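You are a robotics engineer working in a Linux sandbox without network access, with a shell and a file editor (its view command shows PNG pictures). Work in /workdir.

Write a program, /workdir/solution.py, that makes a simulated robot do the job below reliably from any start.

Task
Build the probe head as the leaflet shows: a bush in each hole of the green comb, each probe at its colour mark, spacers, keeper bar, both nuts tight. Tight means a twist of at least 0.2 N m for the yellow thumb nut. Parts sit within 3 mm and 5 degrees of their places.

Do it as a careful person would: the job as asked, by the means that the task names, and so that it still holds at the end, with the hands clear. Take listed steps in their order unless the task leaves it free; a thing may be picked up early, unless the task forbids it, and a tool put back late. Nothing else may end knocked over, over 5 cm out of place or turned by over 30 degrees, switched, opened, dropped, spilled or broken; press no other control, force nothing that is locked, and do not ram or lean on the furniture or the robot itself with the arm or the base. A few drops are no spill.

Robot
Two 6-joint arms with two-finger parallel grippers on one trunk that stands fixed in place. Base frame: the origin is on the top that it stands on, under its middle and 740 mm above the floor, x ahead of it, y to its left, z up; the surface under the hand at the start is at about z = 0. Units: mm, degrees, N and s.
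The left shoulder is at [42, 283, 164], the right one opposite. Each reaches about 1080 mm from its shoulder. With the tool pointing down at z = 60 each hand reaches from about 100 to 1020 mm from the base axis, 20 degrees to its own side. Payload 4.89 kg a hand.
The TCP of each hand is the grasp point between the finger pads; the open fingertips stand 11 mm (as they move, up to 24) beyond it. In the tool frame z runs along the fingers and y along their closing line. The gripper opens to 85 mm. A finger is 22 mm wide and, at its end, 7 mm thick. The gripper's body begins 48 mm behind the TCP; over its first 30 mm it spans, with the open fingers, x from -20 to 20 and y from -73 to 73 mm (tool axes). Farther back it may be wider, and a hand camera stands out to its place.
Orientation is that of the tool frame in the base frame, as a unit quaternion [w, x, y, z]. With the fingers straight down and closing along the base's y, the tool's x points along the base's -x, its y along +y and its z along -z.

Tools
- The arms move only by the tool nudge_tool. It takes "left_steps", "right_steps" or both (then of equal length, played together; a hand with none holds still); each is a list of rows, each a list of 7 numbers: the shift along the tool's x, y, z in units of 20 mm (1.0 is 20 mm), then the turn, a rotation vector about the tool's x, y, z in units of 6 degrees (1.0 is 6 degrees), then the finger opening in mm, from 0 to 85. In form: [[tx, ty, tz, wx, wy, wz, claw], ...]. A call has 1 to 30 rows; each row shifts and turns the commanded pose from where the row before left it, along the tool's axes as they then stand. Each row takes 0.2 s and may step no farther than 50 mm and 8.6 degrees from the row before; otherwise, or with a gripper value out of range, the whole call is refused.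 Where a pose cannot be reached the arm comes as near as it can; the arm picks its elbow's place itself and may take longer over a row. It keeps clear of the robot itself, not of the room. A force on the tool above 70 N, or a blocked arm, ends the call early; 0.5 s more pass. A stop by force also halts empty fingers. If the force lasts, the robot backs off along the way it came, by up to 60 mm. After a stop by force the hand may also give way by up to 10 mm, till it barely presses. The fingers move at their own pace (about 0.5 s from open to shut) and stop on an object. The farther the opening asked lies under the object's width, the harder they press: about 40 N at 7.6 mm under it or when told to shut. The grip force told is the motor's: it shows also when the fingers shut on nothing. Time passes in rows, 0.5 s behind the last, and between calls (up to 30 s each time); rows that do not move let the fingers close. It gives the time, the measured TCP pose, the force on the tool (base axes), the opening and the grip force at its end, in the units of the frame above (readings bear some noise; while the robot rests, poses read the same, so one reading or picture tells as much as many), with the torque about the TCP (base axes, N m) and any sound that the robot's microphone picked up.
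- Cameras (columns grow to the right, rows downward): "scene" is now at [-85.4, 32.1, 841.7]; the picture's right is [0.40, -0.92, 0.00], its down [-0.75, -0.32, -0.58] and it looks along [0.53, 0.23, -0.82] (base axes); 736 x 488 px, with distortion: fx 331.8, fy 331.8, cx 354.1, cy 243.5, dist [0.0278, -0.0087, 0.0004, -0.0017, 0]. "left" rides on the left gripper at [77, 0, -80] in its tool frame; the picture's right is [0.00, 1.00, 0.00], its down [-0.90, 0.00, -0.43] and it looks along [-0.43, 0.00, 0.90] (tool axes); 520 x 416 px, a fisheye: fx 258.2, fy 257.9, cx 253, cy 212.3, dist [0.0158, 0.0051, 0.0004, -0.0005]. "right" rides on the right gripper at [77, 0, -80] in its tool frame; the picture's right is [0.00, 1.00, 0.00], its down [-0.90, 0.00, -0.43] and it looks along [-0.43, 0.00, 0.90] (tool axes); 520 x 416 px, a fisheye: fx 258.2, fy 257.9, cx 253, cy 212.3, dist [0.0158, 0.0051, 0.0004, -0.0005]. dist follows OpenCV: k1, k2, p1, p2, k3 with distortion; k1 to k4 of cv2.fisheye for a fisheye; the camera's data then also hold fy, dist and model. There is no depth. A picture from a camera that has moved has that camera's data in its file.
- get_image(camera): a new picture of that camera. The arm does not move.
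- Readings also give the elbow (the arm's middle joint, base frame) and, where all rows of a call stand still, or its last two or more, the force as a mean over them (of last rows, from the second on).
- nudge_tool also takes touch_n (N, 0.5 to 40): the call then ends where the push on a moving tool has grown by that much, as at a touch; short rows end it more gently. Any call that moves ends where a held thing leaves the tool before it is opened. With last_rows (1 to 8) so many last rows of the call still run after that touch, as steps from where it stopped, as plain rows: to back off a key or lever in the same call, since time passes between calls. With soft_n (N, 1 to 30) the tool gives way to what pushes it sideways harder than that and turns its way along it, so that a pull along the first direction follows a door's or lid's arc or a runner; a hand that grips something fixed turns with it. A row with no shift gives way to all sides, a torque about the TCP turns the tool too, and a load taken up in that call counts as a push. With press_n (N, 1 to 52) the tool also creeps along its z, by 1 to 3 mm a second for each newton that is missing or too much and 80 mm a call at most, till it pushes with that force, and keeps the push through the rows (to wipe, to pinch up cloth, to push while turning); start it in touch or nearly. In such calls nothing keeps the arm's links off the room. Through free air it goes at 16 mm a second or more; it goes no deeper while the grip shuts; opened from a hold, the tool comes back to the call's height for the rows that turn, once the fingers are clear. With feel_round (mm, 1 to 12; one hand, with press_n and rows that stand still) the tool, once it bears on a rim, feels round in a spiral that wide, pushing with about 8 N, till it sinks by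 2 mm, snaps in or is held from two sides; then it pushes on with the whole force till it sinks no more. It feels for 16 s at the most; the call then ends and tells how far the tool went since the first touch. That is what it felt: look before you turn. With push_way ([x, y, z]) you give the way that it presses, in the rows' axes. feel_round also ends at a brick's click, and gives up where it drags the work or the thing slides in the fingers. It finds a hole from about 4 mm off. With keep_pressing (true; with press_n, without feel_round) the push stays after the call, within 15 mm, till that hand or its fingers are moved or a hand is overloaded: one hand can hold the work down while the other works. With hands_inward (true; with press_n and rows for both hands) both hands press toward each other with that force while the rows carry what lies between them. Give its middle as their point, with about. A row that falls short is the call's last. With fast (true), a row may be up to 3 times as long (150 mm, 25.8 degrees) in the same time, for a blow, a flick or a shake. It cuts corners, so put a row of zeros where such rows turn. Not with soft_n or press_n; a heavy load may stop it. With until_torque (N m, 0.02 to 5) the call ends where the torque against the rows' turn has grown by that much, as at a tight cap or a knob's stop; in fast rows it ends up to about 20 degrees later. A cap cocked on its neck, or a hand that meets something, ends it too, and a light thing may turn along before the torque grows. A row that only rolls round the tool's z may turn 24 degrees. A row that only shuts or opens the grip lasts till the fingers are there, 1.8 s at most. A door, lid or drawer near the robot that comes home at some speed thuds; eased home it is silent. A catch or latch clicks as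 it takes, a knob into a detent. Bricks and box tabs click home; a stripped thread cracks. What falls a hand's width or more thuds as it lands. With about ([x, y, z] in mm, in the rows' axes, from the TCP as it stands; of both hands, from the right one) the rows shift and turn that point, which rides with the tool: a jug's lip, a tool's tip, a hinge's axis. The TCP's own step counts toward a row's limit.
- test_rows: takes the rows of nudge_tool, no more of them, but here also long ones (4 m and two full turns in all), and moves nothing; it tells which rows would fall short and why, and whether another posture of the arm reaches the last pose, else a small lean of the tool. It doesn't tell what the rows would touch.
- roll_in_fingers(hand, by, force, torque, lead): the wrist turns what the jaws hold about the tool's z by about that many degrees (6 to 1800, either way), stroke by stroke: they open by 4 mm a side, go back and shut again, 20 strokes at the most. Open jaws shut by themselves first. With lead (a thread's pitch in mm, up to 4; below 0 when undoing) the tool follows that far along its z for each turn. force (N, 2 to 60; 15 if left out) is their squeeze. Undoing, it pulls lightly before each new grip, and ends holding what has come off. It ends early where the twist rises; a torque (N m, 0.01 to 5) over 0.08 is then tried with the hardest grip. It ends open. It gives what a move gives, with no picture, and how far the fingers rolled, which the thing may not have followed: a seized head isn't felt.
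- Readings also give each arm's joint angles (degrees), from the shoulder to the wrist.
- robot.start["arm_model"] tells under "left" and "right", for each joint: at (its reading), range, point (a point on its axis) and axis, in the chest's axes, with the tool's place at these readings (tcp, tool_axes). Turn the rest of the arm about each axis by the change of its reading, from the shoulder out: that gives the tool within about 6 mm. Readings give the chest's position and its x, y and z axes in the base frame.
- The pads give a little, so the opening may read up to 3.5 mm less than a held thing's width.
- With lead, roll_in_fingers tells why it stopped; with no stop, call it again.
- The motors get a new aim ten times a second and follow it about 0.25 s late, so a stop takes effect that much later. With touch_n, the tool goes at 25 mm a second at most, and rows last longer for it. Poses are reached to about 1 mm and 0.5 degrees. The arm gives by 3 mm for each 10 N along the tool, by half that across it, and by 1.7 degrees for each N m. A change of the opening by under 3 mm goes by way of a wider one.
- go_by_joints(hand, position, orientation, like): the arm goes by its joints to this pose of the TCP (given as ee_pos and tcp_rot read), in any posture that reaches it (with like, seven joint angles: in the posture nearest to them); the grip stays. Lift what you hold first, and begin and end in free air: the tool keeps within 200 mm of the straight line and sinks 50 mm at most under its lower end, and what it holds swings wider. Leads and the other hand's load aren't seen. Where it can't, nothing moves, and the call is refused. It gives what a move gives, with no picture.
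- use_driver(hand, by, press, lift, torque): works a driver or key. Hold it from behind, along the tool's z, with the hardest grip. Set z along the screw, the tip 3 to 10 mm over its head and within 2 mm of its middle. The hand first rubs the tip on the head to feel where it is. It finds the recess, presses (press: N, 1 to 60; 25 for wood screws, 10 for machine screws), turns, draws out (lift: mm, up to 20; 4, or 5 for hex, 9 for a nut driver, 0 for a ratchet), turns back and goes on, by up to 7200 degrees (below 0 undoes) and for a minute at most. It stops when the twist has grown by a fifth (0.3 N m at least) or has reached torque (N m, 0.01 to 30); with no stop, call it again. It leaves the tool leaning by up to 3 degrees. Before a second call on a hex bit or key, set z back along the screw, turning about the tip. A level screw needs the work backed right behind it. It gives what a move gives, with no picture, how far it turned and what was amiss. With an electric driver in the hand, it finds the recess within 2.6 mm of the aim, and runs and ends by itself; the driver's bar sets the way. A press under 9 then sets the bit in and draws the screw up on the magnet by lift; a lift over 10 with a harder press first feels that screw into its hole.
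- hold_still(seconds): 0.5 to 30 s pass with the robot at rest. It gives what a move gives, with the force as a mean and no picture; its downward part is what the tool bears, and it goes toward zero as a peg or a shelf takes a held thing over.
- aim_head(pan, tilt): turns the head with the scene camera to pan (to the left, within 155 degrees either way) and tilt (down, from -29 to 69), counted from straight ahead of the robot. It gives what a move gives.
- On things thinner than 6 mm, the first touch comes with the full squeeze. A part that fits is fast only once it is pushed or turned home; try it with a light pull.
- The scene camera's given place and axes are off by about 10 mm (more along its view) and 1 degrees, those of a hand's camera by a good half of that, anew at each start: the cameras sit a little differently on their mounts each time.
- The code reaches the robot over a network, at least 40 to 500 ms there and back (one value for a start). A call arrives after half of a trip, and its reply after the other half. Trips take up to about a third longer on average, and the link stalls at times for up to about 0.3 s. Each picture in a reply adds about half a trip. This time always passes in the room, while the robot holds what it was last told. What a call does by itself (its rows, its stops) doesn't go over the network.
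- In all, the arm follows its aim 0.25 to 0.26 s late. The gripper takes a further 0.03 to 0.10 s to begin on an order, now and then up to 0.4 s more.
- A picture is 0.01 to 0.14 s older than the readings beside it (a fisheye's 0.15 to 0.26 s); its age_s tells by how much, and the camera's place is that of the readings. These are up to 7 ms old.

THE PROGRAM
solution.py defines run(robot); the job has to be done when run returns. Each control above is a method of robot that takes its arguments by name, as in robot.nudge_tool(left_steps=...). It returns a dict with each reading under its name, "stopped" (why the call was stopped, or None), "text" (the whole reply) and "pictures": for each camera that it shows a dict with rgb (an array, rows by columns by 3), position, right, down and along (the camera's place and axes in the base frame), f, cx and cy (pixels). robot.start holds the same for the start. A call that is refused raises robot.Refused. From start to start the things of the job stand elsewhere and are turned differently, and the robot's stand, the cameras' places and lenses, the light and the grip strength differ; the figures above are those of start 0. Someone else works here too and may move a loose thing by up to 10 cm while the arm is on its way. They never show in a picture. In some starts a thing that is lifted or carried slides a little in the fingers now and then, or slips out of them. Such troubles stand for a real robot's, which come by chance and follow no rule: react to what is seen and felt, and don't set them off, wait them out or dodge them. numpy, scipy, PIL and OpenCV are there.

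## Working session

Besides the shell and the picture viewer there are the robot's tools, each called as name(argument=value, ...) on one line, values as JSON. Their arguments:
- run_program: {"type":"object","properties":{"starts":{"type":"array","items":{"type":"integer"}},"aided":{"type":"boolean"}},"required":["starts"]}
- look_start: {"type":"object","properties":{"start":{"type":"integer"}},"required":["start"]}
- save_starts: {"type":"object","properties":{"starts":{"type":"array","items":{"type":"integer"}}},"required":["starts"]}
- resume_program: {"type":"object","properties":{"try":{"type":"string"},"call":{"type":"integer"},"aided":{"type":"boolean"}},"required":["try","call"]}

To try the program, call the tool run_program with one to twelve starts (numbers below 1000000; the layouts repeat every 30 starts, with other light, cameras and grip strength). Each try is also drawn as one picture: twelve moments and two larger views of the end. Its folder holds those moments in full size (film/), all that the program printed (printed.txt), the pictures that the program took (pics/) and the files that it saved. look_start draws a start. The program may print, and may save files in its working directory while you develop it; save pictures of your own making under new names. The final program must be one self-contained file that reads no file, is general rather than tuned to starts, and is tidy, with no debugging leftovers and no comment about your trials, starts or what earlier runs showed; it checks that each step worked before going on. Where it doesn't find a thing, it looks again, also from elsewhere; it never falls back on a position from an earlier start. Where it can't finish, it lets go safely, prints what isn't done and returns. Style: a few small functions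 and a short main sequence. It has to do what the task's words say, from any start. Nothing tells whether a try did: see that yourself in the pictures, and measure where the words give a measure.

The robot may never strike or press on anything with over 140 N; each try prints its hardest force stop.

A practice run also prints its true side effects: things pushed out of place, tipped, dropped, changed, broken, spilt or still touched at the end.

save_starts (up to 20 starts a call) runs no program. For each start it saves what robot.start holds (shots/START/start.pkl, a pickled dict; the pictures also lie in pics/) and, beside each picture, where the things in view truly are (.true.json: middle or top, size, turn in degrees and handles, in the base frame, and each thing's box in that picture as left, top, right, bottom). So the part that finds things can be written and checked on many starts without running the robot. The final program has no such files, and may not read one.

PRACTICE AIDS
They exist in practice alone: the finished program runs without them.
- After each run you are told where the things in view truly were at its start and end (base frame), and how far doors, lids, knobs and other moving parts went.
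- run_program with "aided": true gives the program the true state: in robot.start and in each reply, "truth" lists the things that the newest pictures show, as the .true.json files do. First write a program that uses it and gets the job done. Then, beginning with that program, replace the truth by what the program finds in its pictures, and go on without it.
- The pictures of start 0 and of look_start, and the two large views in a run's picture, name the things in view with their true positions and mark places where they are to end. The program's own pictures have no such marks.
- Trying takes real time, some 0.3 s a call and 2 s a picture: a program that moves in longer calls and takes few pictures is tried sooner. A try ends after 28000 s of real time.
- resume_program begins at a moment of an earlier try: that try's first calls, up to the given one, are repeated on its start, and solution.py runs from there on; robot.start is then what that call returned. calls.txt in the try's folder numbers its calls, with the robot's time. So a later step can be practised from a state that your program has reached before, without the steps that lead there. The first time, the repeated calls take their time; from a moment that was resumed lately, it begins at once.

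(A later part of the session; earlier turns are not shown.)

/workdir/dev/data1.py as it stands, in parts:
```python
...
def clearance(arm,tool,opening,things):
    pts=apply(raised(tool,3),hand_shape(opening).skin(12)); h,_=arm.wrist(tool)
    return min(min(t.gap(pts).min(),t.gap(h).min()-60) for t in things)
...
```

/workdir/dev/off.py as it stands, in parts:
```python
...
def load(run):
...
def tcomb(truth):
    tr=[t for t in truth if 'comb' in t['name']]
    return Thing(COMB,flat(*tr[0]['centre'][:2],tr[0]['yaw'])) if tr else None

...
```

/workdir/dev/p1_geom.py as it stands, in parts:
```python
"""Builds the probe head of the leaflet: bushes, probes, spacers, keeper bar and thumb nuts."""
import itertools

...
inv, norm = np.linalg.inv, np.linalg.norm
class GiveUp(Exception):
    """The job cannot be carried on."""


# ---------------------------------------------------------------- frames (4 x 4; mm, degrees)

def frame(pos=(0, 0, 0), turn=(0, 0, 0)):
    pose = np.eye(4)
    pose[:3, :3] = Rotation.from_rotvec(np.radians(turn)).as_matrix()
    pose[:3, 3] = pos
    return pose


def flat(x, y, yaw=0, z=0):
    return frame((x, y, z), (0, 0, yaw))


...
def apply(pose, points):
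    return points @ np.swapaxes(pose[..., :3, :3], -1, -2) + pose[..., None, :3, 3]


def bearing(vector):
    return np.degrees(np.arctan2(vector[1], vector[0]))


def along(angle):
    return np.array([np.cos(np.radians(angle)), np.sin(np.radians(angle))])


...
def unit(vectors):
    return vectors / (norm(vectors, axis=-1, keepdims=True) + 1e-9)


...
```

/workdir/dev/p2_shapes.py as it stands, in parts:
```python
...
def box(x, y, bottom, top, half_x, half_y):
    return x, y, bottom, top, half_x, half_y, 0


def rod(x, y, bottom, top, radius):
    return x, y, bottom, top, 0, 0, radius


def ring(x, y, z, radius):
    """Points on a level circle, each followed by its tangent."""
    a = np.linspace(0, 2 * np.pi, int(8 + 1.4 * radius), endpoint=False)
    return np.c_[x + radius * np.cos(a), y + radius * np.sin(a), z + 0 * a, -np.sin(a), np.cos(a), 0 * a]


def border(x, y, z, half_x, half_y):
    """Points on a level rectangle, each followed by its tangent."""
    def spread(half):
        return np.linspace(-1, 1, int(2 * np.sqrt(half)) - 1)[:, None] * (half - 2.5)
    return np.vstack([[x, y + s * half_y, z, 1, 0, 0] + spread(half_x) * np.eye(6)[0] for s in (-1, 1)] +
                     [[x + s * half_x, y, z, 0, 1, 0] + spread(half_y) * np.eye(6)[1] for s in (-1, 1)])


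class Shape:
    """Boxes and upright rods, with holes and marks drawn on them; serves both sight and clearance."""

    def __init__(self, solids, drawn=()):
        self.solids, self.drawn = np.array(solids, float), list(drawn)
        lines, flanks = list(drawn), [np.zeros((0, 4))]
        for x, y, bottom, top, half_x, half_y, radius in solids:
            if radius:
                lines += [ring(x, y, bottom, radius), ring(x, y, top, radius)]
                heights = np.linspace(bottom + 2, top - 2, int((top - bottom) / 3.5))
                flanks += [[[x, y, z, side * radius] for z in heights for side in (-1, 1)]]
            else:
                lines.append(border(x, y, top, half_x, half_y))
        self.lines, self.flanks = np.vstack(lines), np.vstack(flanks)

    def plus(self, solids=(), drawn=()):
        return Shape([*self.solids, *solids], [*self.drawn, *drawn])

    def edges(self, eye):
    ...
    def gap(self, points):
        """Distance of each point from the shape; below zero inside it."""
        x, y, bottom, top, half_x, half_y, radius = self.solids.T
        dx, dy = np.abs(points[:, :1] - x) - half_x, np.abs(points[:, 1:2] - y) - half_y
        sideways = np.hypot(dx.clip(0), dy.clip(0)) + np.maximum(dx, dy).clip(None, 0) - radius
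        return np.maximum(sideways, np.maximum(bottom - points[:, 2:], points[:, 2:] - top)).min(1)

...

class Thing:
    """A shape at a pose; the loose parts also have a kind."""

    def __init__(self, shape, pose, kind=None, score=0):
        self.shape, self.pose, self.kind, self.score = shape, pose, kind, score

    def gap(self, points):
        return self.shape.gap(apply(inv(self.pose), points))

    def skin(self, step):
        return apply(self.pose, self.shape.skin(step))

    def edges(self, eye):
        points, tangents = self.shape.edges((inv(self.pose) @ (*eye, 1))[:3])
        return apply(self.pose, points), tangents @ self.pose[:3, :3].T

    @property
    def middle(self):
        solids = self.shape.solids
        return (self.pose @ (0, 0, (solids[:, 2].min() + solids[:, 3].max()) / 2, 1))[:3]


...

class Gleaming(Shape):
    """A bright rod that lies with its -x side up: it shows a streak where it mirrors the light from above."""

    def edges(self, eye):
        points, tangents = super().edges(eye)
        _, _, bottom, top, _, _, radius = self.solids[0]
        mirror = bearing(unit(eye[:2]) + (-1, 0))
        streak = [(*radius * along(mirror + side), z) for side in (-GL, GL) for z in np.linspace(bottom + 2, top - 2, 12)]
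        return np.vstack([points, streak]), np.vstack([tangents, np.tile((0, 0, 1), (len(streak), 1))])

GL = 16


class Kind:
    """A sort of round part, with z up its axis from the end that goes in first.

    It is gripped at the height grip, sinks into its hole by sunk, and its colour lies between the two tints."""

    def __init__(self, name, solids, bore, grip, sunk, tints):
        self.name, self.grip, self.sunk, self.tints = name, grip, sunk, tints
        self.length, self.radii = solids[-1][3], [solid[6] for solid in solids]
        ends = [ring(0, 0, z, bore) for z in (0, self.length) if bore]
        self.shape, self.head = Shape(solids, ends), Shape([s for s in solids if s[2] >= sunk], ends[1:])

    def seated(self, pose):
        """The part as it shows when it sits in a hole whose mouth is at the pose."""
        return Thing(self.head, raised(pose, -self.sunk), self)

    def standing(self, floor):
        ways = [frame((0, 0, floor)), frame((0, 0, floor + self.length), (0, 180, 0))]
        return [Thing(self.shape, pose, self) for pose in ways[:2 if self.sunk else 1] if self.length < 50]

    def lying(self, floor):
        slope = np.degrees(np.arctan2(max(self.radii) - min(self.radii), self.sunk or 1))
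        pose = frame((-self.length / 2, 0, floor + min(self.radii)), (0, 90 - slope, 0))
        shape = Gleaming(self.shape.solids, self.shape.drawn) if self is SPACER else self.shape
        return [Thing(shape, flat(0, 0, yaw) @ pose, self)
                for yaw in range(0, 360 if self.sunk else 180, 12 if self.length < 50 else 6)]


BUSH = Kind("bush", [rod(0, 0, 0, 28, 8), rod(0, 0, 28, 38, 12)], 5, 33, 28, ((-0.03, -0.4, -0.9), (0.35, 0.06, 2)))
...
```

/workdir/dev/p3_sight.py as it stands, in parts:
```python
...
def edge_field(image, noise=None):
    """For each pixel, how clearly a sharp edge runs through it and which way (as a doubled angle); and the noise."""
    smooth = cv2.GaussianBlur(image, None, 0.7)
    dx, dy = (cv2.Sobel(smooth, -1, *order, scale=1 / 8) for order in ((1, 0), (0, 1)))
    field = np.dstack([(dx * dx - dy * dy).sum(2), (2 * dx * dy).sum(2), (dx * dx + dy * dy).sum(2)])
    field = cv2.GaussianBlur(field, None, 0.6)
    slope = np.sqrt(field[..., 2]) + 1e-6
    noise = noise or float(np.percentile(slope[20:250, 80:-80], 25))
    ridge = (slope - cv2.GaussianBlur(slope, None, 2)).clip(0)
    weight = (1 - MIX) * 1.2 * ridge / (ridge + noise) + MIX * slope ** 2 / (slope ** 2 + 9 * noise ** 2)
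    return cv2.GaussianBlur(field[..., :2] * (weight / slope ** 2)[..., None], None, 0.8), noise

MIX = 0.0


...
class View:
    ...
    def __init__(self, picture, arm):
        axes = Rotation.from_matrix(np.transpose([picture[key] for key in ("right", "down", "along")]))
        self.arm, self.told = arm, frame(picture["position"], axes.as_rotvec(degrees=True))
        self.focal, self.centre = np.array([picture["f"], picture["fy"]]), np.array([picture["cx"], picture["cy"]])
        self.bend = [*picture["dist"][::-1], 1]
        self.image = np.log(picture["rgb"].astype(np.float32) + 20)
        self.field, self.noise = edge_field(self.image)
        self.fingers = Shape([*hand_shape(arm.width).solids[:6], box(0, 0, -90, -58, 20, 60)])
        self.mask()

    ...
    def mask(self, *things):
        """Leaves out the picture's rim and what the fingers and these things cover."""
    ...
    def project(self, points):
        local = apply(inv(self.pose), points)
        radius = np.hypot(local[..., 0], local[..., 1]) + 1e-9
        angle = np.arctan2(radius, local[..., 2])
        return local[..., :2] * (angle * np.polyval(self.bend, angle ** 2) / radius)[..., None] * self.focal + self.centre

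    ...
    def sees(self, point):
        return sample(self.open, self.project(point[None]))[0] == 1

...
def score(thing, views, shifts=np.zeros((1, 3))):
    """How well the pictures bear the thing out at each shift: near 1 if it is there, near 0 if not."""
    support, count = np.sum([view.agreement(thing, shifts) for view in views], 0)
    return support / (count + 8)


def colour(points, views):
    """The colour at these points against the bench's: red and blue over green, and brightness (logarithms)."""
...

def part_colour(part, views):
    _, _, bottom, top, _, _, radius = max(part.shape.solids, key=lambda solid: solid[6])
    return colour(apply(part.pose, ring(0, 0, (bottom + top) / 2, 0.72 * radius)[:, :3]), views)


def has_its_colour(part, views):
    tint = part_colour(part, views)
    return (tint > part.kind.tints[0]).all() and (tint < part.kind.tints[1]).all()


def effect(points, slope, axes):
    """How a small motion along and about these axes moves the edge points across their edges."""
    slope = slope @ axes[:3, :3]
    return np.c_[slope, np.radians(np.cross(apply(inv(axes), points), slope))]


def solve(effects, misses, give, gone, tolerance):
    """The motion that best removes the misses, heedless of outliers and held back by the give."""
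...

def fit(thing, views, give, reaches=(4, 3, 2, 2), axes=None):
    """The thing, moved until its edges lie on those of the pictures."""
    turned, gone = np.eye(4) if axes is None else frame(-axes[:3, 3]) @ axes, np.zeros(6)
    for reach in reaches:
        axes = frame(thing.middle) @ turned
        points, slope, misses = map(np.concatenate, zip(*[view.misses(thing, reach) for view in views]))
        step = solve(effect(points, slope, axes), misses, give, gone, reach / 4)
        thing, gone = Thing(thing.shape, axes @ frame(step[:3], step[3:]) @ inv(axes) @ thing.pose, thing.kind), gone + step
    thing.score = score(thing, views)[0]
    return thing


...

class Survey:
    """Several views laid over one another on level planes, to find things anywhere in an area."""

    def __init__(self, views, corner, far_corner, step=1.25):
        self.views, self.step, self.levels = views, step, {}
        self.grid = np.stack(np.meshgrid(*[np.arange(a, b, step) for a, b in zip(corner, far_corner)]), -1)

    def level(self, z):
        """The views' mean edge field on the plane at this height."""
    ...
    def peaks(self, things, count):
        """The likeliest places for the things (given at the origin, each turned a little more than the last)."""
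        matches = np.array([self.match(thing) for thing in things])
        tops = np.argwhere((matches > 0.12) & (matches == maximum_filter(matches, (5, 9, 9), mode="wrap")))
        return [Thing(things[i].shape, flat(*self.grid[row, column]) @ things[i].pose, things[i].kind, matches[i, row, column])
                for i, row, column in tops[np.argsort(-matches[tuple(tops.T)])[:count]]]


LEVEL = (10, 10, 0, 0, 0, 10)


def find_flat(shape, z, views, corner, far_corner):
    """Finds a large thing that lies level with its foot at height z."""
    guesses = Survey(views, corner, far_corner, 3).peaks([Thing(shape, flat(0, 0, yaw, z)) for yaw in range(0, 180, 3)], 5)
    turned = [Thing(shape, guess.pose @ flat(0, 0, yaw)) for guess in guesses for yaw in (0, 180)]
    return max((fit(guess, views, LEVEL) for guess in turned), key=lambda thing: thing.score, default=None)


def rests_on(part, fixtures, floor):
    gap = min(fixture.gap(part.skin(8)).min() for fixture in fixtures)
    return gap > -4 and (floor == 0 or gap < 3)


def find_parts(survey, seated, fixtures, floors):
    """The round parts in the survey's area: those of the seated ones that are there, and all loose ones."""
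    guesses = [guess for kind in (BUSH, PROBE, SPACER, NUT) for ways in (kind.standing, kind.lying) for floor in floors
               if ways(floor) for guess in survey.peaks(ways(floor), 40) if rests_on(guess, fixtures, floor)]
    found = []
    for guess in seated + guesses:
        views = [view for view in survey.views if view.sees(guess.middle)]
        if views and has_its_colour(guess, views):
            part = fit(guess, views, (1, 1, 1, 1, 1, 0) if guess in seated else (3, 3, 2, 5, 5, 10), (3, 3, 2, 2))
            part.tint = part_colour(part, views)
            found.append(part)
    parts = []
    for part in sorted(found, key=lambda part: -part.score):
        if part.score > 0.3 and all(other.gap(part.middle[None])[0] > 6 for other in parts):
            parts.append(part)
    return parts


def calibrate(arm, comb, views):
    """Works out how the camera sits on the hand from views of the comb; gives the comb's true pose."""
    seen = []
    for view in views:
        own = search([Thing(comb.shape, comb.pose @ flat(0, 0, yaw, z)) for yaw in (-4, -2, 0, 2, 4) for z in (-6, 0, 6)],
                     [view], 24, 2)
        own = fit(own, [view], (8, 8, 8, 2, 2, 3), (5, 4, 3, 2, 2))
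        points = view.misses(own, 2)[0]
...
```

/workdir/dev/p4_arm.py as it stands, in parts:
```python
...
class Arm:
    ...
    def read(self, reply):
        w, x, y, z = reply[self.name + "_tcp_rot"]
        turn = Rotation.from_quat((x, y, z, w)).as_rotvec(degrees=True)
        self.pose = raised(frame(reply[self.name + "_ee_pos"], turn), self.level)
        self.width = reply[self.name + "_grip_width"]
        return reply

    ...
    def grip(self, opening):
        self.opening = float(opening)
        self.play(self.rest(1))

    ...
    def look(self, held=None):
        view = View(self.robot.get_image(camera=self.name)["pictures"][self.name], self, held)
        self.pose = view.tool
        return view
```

View /workdir/runs/007_start6/film.png

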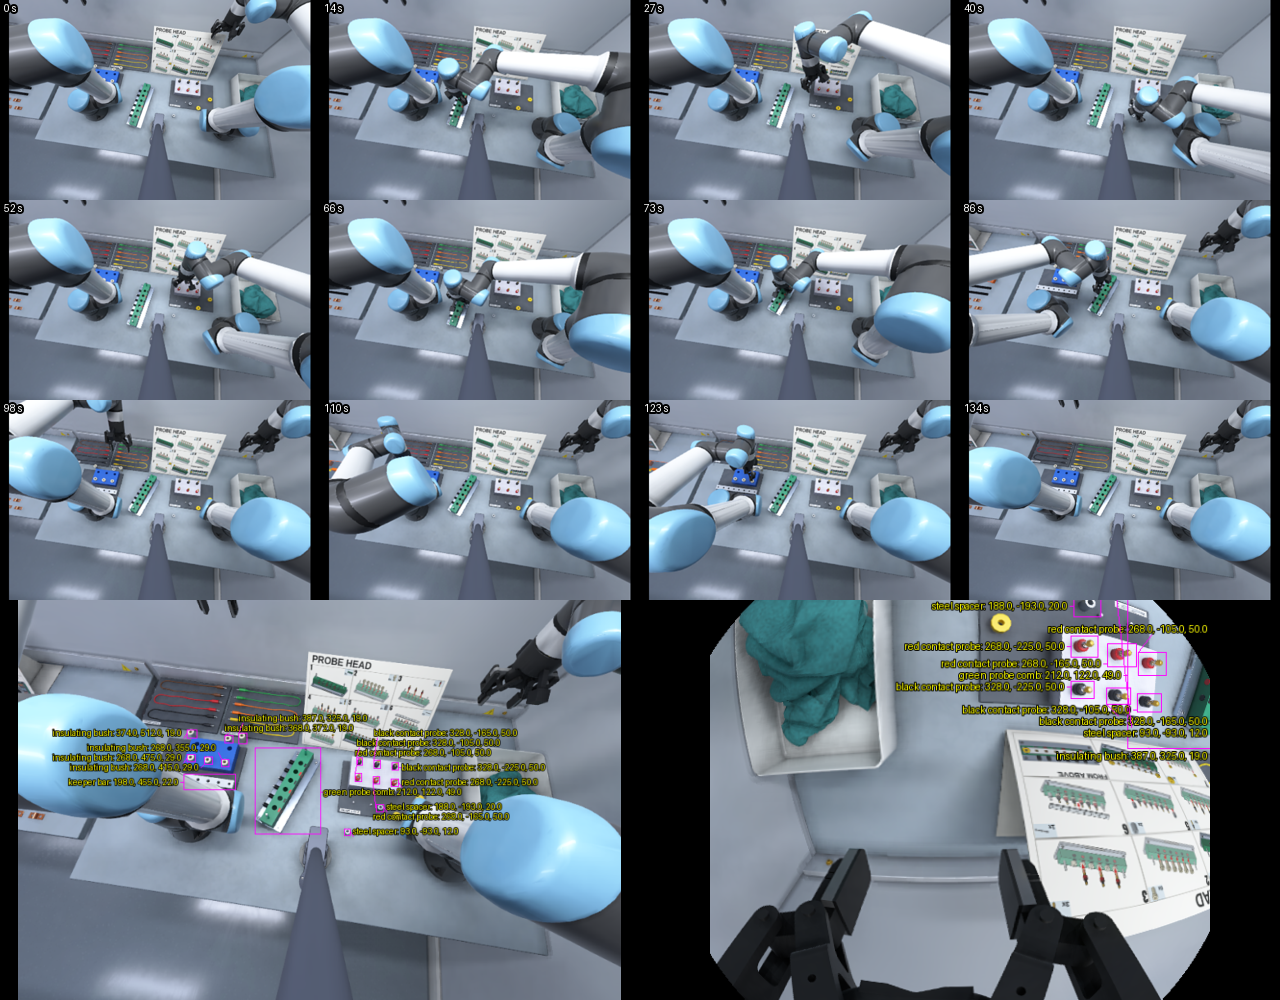

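```bash
cd /workdir; python - <<'E'
import re
s=open('dev/p1_geom.py').read()
s=s.replace('''    """The job cannot be carried on."""
''','''    """The job cannot be carried on."""


class Mishap(Exception):
    """A step went wrong; it may be tried again after a fresh look."""
''')
s+='''

def first(candidates, test, limit=None):
    return next(filter(test, itertools.islice(candidates, limit)), None)
'''
open('dev/p1_geom.py','w').write(s)

s=open('dev/p2_shapes.py').read()
s=s.replace('''    """Boxes and upright rods, with holes and marks drawn on them; serves both sight and clearance."""

    def __init__(self, solids, drawn=()):
        self.solids, self.drawn = np.array(solids, float), list(drawn)
''','''    """Boxes and upright rods with holes and marks drawn on them, and more solids around them to keep clear of."""

    def __init__(self, solids, drawn=(), around=()):
        self.solids, self.drawn, self.around = np.array(solids, float), list(drawn), list(around)
        self.bulk = np.array([*solids, *around], float)
''')
s=s.replace('''    def plus(self, solids=(), drawn=()):
        return Shape([*self.solids, *solids], [*self.drawn, *drawn])
''','''    def plus(self, other, x, z):
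        """This shape with another one standing on it."""
        return Shape([*self.solids, *(other.solids + (x, 0, z, z, 0, 0, 0))],
                     self.drawn + [line + (x, 0, z, 0, 0, 0) for line in other.drawn], self.around)
''')
s=s.replace('''        """Distance of each point from the shape; below zero inside it."""
        x, y, bottom, top, half_x, half_y, radius = self.solids.T''','''        """Distance of each point from the shape; below zero inside it."""
        x, y, bottom, top, half_x, half_y, radius = self.bulk.T''')
a=s.index('class Thing:')
s=s[:a]+'''class Gleaming(Shape):
    """A bright rod that lies with its -x side up: it shows a streak where it mirrors the light from above."""

    def edges(self, eye):
        points, tangents = super().edges(eye)
        _, _, bottom, top, _, _, radius = self.solids[0]
        mirror = bearing(unit(eye[:2]) + (-1, 0))
        streak = [(*radius * along(mirror + side), z) for side in (-16, 16) for z in np.linspace(bottom + 2, top - 2, 12)]
        return np.vstack([points, streak]), np.vstack([tangents, np.tile((0, 0, 1), (len(streak), 1))])


class Thing:
    """A shape at a pose; the loose parts also have a kind."""

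    def __init__(self, shape, pose, kind=None, score=0):
        self.shape, self.pose, self.kind, self.score = shape, pose, kind, score

    def at(self, pose, score=0):
        return Thing(self.shape, pose, self.kind, score)

    def gap(self, points):
        return self.shape.gap(apply(inv(self.pose), points))

    def skin(self, step):
        return apply(self.pose, self.shape.skin(step))

    def edges(self, eye):
        points, tangents = self.shape.edges((inv(self.pose) @ (*eye, 1))[:3])
        return apply(self.pose, points), tangents @ self.pose[:3, :3].T

    @property
    def middle(self):
        solids = self.shape.solids
        return (self.pose @ (0, 0, (solids[:, 2].min() + solids[:, 3].max()) / 2, 1))[:3]

    @property
    def is_upright(self):
        return self.pose[2, 2] > 0.999


def fingertip(opening):
    """How far the fingertips stand beyond the TCP."""
    return np.interp(opening, (35, 50, 60, 85), (24, 21, 19, 11))


def hand_shape(opening):
    """The gripper with its camera, in the tool frame."""
    tip, half = fingertip(opening), opening / 2
    fingers = [part for side in (-1, 1) for part in (
        box(0, side * (half + 4), tip - 14, tip, 11, 4),
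        box(0, side * (half + 7), tip - 38, tip - 14, 11, 7),
        box(0, side * (half + 16), tip - 56, tip - 38, 15, 16))]
    return Shape(fingers + [box(0, 0, -90, -48, 20, max(half + 32, 66)), rod(0, 0, -200, -70, 40),
                            box(69, 0, -110, -66, 31, 22), box(-48, 0, -130, -90, 10, 20)])


@functools.cache
def hand_skin(opening):
    return hand_shape(opening).skin(8)


HOLES, STUDS = (-90, -54, -18, 18, 54, 90), (-128, 128)
COMB_TOP, STUD_TOP, MARK_Y = 56, 98, -17.7
COMB = Shape([box(0, 0, 16, COMB_TOP, 146, 22), box(0, 0, 0, 16, 147.2, 49)] +
             [rod(x, 0, COMB_TOP, STUD_TOP, 4) for x in STUDS],
             [ring(x, 0, COMB_TOP, 8.2) for x in HOLES] + [border(x, MARK_Y, COMB_TOP, 7, 3.7) for x in HOLES],
             around=[box(0, 36, 16, 39, 97, 14)])
SOCKETS = [(x, y) for x in (-30, 30) for y in (-60, 0, 60)]
BAR_RESTS = [box(-100, y, 8, 18, 22, 7) for y in (-10, 90)]
LEAD_TRAYS = [box(203, 0, 0, 8, 100, 450), box(222, 0, 8, 22, 100, 450)]
BUSH_RACK = Shape([box(0, 0, 8, 38, 55, 85), box(-40, 40, 0, 8, 100, 150)], [ring(x, y, 38, 8.5) for x, y in SOCKETS],
                  around=BAR_RESTS + LEAD_TRAYS)
PEGS = [rod(-100, y, 8, 18, 3.5) for y in (0, 60)]
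LEAFLET = [box(160 + 0.58 * z, 52, z, z + 20, 80, 225) for z in range(0, 280, 20)]
BIN, WALL = box(-30, -395, 0, 100, 165, 100), box(400, 0, 0, 900, 70, 1500)
PROBE_RACK = Shape([box(0, 0, 8, 54, 55, 85), box(-40, -40, 0, 8, 100, 150)], [ring(x, y, 54, 8.5) for x, y in SOCKETS],
                   around=PEGS + LEAFLET + [BIN, WALL])
SHOULDER = Shape([box(117, 0, 95, 232, 118, 66), rod(0, 0, 0, 232, 95)])


class Kind:
    """A sort of part, with z up its axis from the foot, which goes in first.

    It is gripped at the height grip. Its foot meets the comb at the height mouth and ends at the height seat.
    Its colour lies between the two tints."""

    def __init__(self, name, shape, grip, mouth, seat, tints=None):
        self.name, self.shape, self.grip, self.mouth, self.seat, self.tints = name, shape, grip, mouth, seat, tints
        self.length, widths = shape.solids[-1, 3], 2 * shape.solids[:, 5:].sum(1)
        self.width, self.foot_width, self.shank = widths.max(), widths[0], shape.solids[widths.argmax(), 2]
        self.head = Shape(shape.solids[widths.argmax():], [line for line in shape.drawn if line[0, 2] > 0])

    def seated(self, pose):
        """The part as it shows with its shank in a hole."""
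        return Thing(self.head, pose, self)

    def standing(self, floor):
        ways = [frame((0, 0, floor)), frame((0, 0, floor + self.length), (0, 180, 0))]
        return [Thing(self.shape, pose, self) for pose in ways[:2 if self.shank else 1] if self.length < 50]

    def lying(self, floor):
        slope = np.degrees(np.arctan2((self.width - self.foot_width) / 2, self.shank or 1))
        pose = frame((-self.length / 2, 0, floor + self.foot_width / 2), (0, 90 - slope, 0))
        shape = Gleaming(self.shape.solids, self.shape.drawn) if self is SPACER else self.shape
        return [Thing(shape, flat(0, 0, yaw) @ pose, self)
                for yaw in range(0, 360 if self.shank else 180, 12 if self.length < 50 else 6)]


def tube(bore, *solids):
    return Shape(solids, [ring(0, 0, z, bore) for z in (0, solids[-1][3])])


BUSH = Kind("bush", tube(5, rod(0, 0, 0, 28, 8), rod(0, 0, 28, 38, 12)), 33.5, COMB_TOP, 28,
            ((-0.03, -0.4, -0.9), (0.35, 0.06, 2)))
PROBE = Shape([rod(0, 0, 0, 44, 4), rod(0, 0, 44, 58, 8.5), rod(0, 0, 58, 79, 4)])
RED_PROBE = Kind("red probe", PROBE, 51, 66, 22, ((0.4, -0.4, -3), (2.5, 0.5, 0.3)))
BLACK_PROBE = Kind("black probe", PROBE, 51, 66, 22, ((-0.2, -0.4, -3), (0.3, 0.4, 0)))
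SPACER = Kind("spacer", tube(4.6, rod(0, 0, 0, 24, 9)), 17, STUD_TOP, COMB_TOP, ((-0.1, -0.13, -1.1), (0.2, 0.2, 1)))
NUT = Kind("nut", tube(4.2, rod(0, 0, 0, 16, 13.8)), 11, STUD_TOP, 88, ((0, -2.5, -1), (0.6, -0.4, 2)))
BAR = Kind("keeper bar", Shape([box(0, 0, 0, 8, 142, 15)],
                               [ring(x, 0, 8, 5.5) for x in HOLES] + [ring(x, 0, 8, 4.5) for x in STUDS]), 5, 102, 80)
ROUND_KINDS = (BUSH, RED_PROBE, BLACK_PROBE, SPACER, NUT)
RACKED = {BUSH_RACK: (BUSH,), PROBE_RACK: (RED_PROBE, BLACK_PROBE)}
'''
s=re.sub(r'class Gleaming\(Shape\):.*?GL = 16\n\n\n','',s,flags=re.S) if 'GL = 16' in s else s
open('dev/p2_shapes.py','w').write(s)
s=open('dev/p1_geom.py').read().replace('import itertools','import functools\nimport itertools'); open('dev/p1_geom.py','w').write(s)

s=open('dev/p3_sight.py').read()
s=s.replace('''    weight = (1 - MIX) * 1.2 * ridge / (ridge + noise) + MIX * slope ** 2 / (slope ** 2 + 9 * noise ** 2)
    return cv2.GaussianBlur(field[..., :2] * (weight / slope ** 2)[..., None], None, 0.8), noise

MIX = 0.0
''','''    weight = 1.2 * ridge / (ridge + noise) / slope ** 2
    return cv2.GaussianBlur(field[..., :2] * weight[..., None], None, 0.8), noise
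''')
a=s.index('def part_colour'); b=s.index('def effect')
s=s[:a]+'''def has_its_colour(part, views):
    _, _, bottom, top, _, _, radius = part.kind.head.solids[0]
    tint = colour(apply(part.pose, ring(0, 0, (bottom + top) / 2, 0.72 * radius)[:, :3]), views)
    return (tint > part.kind.tints[0]).all() and (tint < part.kind.tints[1]).all()


'''+s[b:]
a=s.index('def fit('); b=s.index('class Survey')
s=s[:a]+'''def fit(thing, views, give, reaches=(4, 3, 2, 2), axes=np.eye(4)):
    """The thing, moved until its edges lie on those of the pictures; give tells how freely along and about the axes."""
    gone = np.zeros(6)
    for reach in reaches:
        axes = frame(thing.middle - axes[:3, 3]) @ axes
        points, slope, misses = map(np.concatenate, zip(*[view.misses(thing, reach) for view in views]))
        step = solve(effect(points, slope, axes), misses, give, gone, reach / 4)
        thing, gone = thing.at(axes @ frame(step[:3], step[3:]) @ inv(axes) @ thing.pose), gone + step
    return thing.at(thing.pose, score(thing, views)[0])


def search(things, views, span, step, axes=np.eye(4)):
    """The best of the things, each tried at shifts up to the span along the first two axes."""
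    grid = np.arange(-span, span + 0.1, step)
    shifts = np.array([(x, y, 0) for x in grid for y in grid]) @ axes[:3, :3].T
    scores = np.array([score(thing, views, shifts) for thing in things])
    best, shift = np.unravel_index(scores.argmax(), scores.shape)
    return things[best].at(frame(shifts[shift]) @ things[best].pose, scores.max())


def follow(thing, views, give, span, turns=(0,), axes=np.eye(4)):
    """The thing fitted where it was, or, if that is clearly better, shifted and turned in the axes' plane."""
    pivot = frame(thing.middle - axes[:3, 3]) @ axes
    turned = [thing.at(pivot @ flat(0, 0, turn) @ inv(pivot) @ thing.pose) for turn in turns]
    near, far = (fit(guess, views, give, (3, 2, 2), axes) for guess in (thing, search(turned, views, span, 1, axes)))
    return far if far.score > near.score + 0.04 else near


'''+s[b:]
s=s.replace('''        return [Thing(things[i].shape, flat(*self.grid[row, column]) @ things[i].pose, things[i].kind, matches[i, row, column])
''','''        return [things[i].at(flat(*self.grid[row, column]) @ things[i].pose)
''')
a=s.index('LEVEL = ')
s=s[:a]+'''LEVEL = (10, 10, 0, 0, 0, 10)


def find_flat(thing, views, area):
    """Finds a large thing that lies level, given at the origin at its height."""
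    guesses = Survey(views, *area, 3).peaks([thing.at(flat(0, 0, yaw) @ thing.pose) for yaw in range(0, 180, 3)], 6)
    turned = [guess.at(guess.pose @ flat(0, 0, yaw)) for guess in guesses for yaw in (0, 180)]
    best = max((fit(guess, views, LEVEL, (5, 4, 3, 2, 2)) for guess in turned), key=lambda guess: guess.score, default=thing)
    return best if best.score > 0.4 else None


def rests_on(part, fixtures, floor):
    skin = part.skin(8)
    gap = min(fixture.gap(skin).min() for fixture in fixtures)
    return gap > -4 and (floor == 0 or gap < 3)


def fit_loose(guess, views):
    part = fit(guess, views, (3, 3, 2, 5, 5, 10), (3, 3, 2, 2))
    return fit(part.at(frame(part.pose[:3, 3])), views, (1, 1, 1, 0, 0, 0), (2, 2)) if part.is_upright else part


def find_parts(survey, seated, fixtures, floors):
    """The round parts in the survey's area, best seen first: those of the seated ones that are there, and loose ones."""
    guesses = [guess for kind in ROUND_KINDS for ways in (kind.standing, kind.lying) for floor in floors
               if ways(floor) for guess in survey.peaks(ways(floor), 40) if rests_on(guess, fixtures, floor)]
    found, parts = [], []
    for guess in seated + guesses:
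        views = [view for view in survey.views if view.sees(guess.middle)]
        if views and score(guess, views)[0] > 0.1 and has_its_colour(guess, views):
            found.append(fit(guess, views, (1, 1, 0.3, 0, 0, 0), (3, 2, 2)) if guess in seated else fit_loose(guess, views))
    for part in sorted(found, key=lambda part: -part.score):
        if part.score > 0.3 and all(other.gap(part.middle[None])[0] > 6 for other in parts):
            parts.append(part)
    return parts


def calibrate(arm, comb, views):
    """Works out how the camera sits on the hand from views of the comb; gives the comb, or None if they don't agree."""
    seen, guesses = [], [comb.at(comb.pose @ flat(0, 0, yaw, z)) for yaw in (-4, -2, 0, 2, 4) for z in (-6, 0, 6)]
    for view in views:
        own = fit(search(guesses, [view], 24, 1.5), [view], (8, 8, 8, 2, 2, 3), (5, 4, 3, 2, 2))
        points = view.misses(own, 2)[0]
        if own.score > 0.4:
            seen.append((view, apply(inv(own.pose), points), view.project(points)))

    def errors(x):
        arm.mount, arm.level = frame(x[:3], x[3:6]), x[6]
        return np.concatenate([(view.project(apply(comb.pose @ flat(*x[7:]), points)) - pixels).ravel()
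                               for view, points, pixels in seen] + [x[:7] / (5, 5, 5, 1, 1, 1, 1)])

    x = least_squares(errors, np.zeros(10), loss="cauchy", f_scale=0.7).x
    if len(seen) >= 4 and np.median(np.abs(errors(x))) < 0.4:
        return fit(comb.at(comb.pose @ flat(*x[7:])), [view.mask() for view in views], LEVEL, (2, 2))
'''
s=s.replace('''        self.field, self.noise = edge_field(self.image)
''','''        self.field, self.noise = edge_field(self.image)
''')
open('dev/p3_sight.py','w').write(s)
E
grep -n "GL\b" dev/p2_shapes.py; grep -c "class Gleaming" dev/p2_shapes.py
cat > dev/t_cal.py <<'E'
exec(open('/workdir/dev/off.py').read())
M=pickle.load(open('/workdir/dev/mounts.pkl','rb'))
for s in map(int,sys.argv[1:]):
    arms,views,log=load(f'007_start{s}'); t=time.time()
    c=find_flat(Thing(COMB,np.eye(4)),views[:1],((0,-100),(520,480))); tc=tcomb(views[1].truth)
    print(s,'first',None if c is None else ('%.2f'%c.score,(inv(tc.pose)@c.pose)[:2,3],bearing((inv(tc.pose)@c.pose)[:2,0]).round(1)),'%.1fs'%(time.time()-t))
    for n in ('right','left'):
        vs=[v for v in views if v.tag=='calib' and v.arm.name==n]; t=time.time()
        if not vs: continue
        tc=tcomb(vs[0].truth); g=c if n=='right' and c else tc
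        r=calibrate(arms[n],g,vs); a=arms[n]; a.grey=np.median(np.vstack([v.image[v.open==1] for v in vs]),axis=0)
        if r is None: print('  ',n,'FAILED'); continue
        red=[[colour(apply(r.pose,border(x,y,56,4,2.5)[:,:3]),vs)[0] for x in HOLES] for y in (MARK_Y,-MARK_Y)]
        print('  ',n,'%.2f'%r.score,(inv(tc.pose)@r.pose)[:2,3],'dm',(a.mount-M[s,n][0])[:3,3],'lev %.1f'%a.level,'%.1fs'%(time.time()-t),np.array(red[0]),'%.2f'%max(red[1]))
E
sed -i 's/^SH=.*/SH={"bush":BUSH,"red contact":RED_PROBE,"black contact":BLACK_PROBE,"spacer":SPACER,"nut":NUT}/' dev/off.py
export OMP_NUM_THREADS=1 OPENBLAS_NUM_THREADS=1; (python dev/t_cal.py 0 1 3 5 6 > /tmp/s0.txt 2>&1 &  python dev/t_cal.py 10 12 16 > /tmp/s4.txt 2>&1; wait); cat /tmp/s0.txt /tmp/s4.txt
```

```text
1
0 first None 1.1s
   right 0.76 [-0.25 -0.34] dm [0.07 0.02 0.02] lev 0.2 4.7s [ 0.59 -0.05  0.67 -0.09  0.69 -0.09] -0.38
   left 0.72 [1.22 0.08] dm [-0.07  0.22  0.16] lev 1.6 4.7s [ 0.56 -0.09  0.66 -0.1   0.62 -0.11] -0.49
1 first ('0.52', array([ 1.69, -1.56]), np.float64(-0.6)) 1.0s
   right 0.77 [-0.73  0.52] dm [-0.09 -0.02  0.01] lev 0.5 4.4s [ 0.59 -0.07  0.67 -0.11  0.72 -0.08] -0.37
   left 0.79 [-1.46  0.51] dm [0.07 0.09 0.03] lev 1.1 4.2s [ 0.73 -0.14  0.73 -0.18  0.68 -0.25] -0.49
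3 first ('0.46', array([ 1.72, -6.37]), np.float64(0.2)) 1.1s
   right 0.79 [0.39 0.77] dm [-0.11  0.06  0.04] lev -0.9 5.0s [ 0.5  -0.11  0.65 -0.09  0.64 -0.05] -0.40
   left 0.78 [-0.56  1.3 ] dm [0.1  0.05 0.01] lev 0.6 4.4s [ 0.54 -0.05  0.61 -0.16  0.66 -0.22] -0.42
5 first ('0.58', array([0.72, 0.13]), np.float64(0.0)) 1.0s
   right 0.74 [0.02 0.44] dm [-0.1  -0.09  0.09] lev 0.1 5.0s [ 0.63 -0.07  0.52 -0.07  0.57 -0.12] -0.46
   left 0.75 [-0.33  1.57] dm [ 0.07 -0.    0.06] lev 1.6 4.5s [ 0.55 -0.12  0.69 -0.13  0.59 -0.06] -0.54
6 first ('0.54', array([7.27, 2.77]), np.float64(0.9)) 1.1s
   right 0.77 [-0.86  0.1 ] dm [ 0.27 -0.1  -0.01] lev -0.1 7.1s [ 0.63 -0.02  0.7  -0.09  0.66 -0.02] -0.35
   left 0.78 [ 0.54 -1.18] dm [ 0.09 -0.05  0.1 ] lev 0.5 5.6s [ 0.68 -0.06  0.57 -0.09  0.62 -0.22] -0.41
10 first ('0.46', array([ 1.31, -0.5 ]), np.float64(-1.0)) 1.1s
   right 0.80 [ 0.52 -0.09] dm [-0.02 -0.13  0.03] lev 0.6 4.5s [ 0.66 -0.13  0.58 -0.07  0.62 -0.1 ] -0.43
   left 0.77 [1.11 0.03] dm [0.12 0.07 0.02] lev 1.0 4.6s [ 0.67 -0.14  0.7  -0.11  0.67 -0.14] -0.48
12 first ('0.55', array([ 4.94, -1.98]), np.float64(0.1)) 1.0s
   right 0.80 [0.19 0.68] dm [0.16 0.06 0.02] lev 0.9 4.3s [ 0.67 -0.11  0.59 -0.03  0.47 -0.05] -0.43
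   left 0.78 [-1.38 -0.52] dm [-0.05 -0.    0.03] lev 1.5 4.6s [ 0.78 -0.2   0.66 -0.12  0.62 -0.12] -0.48
16 first ('0.51', array([ 4.47, -8.01]), np.float64(0.1)) 1.1s
   right 0.78 [-0.52 -0.78] dm [ 0.2  -0.   -0.02] lev -0.4 4.9s [ 0.64  0.02  0.7  -0.03  0.6  -0.03] -0.35
   left 0.76 [ 0.19 -1.18] dm [-0.13  0.03  0.04] lev 0.9 4.5s [ 0.71 -0.17  0.72 -0.1   0.66 -0.07] -0.48
```

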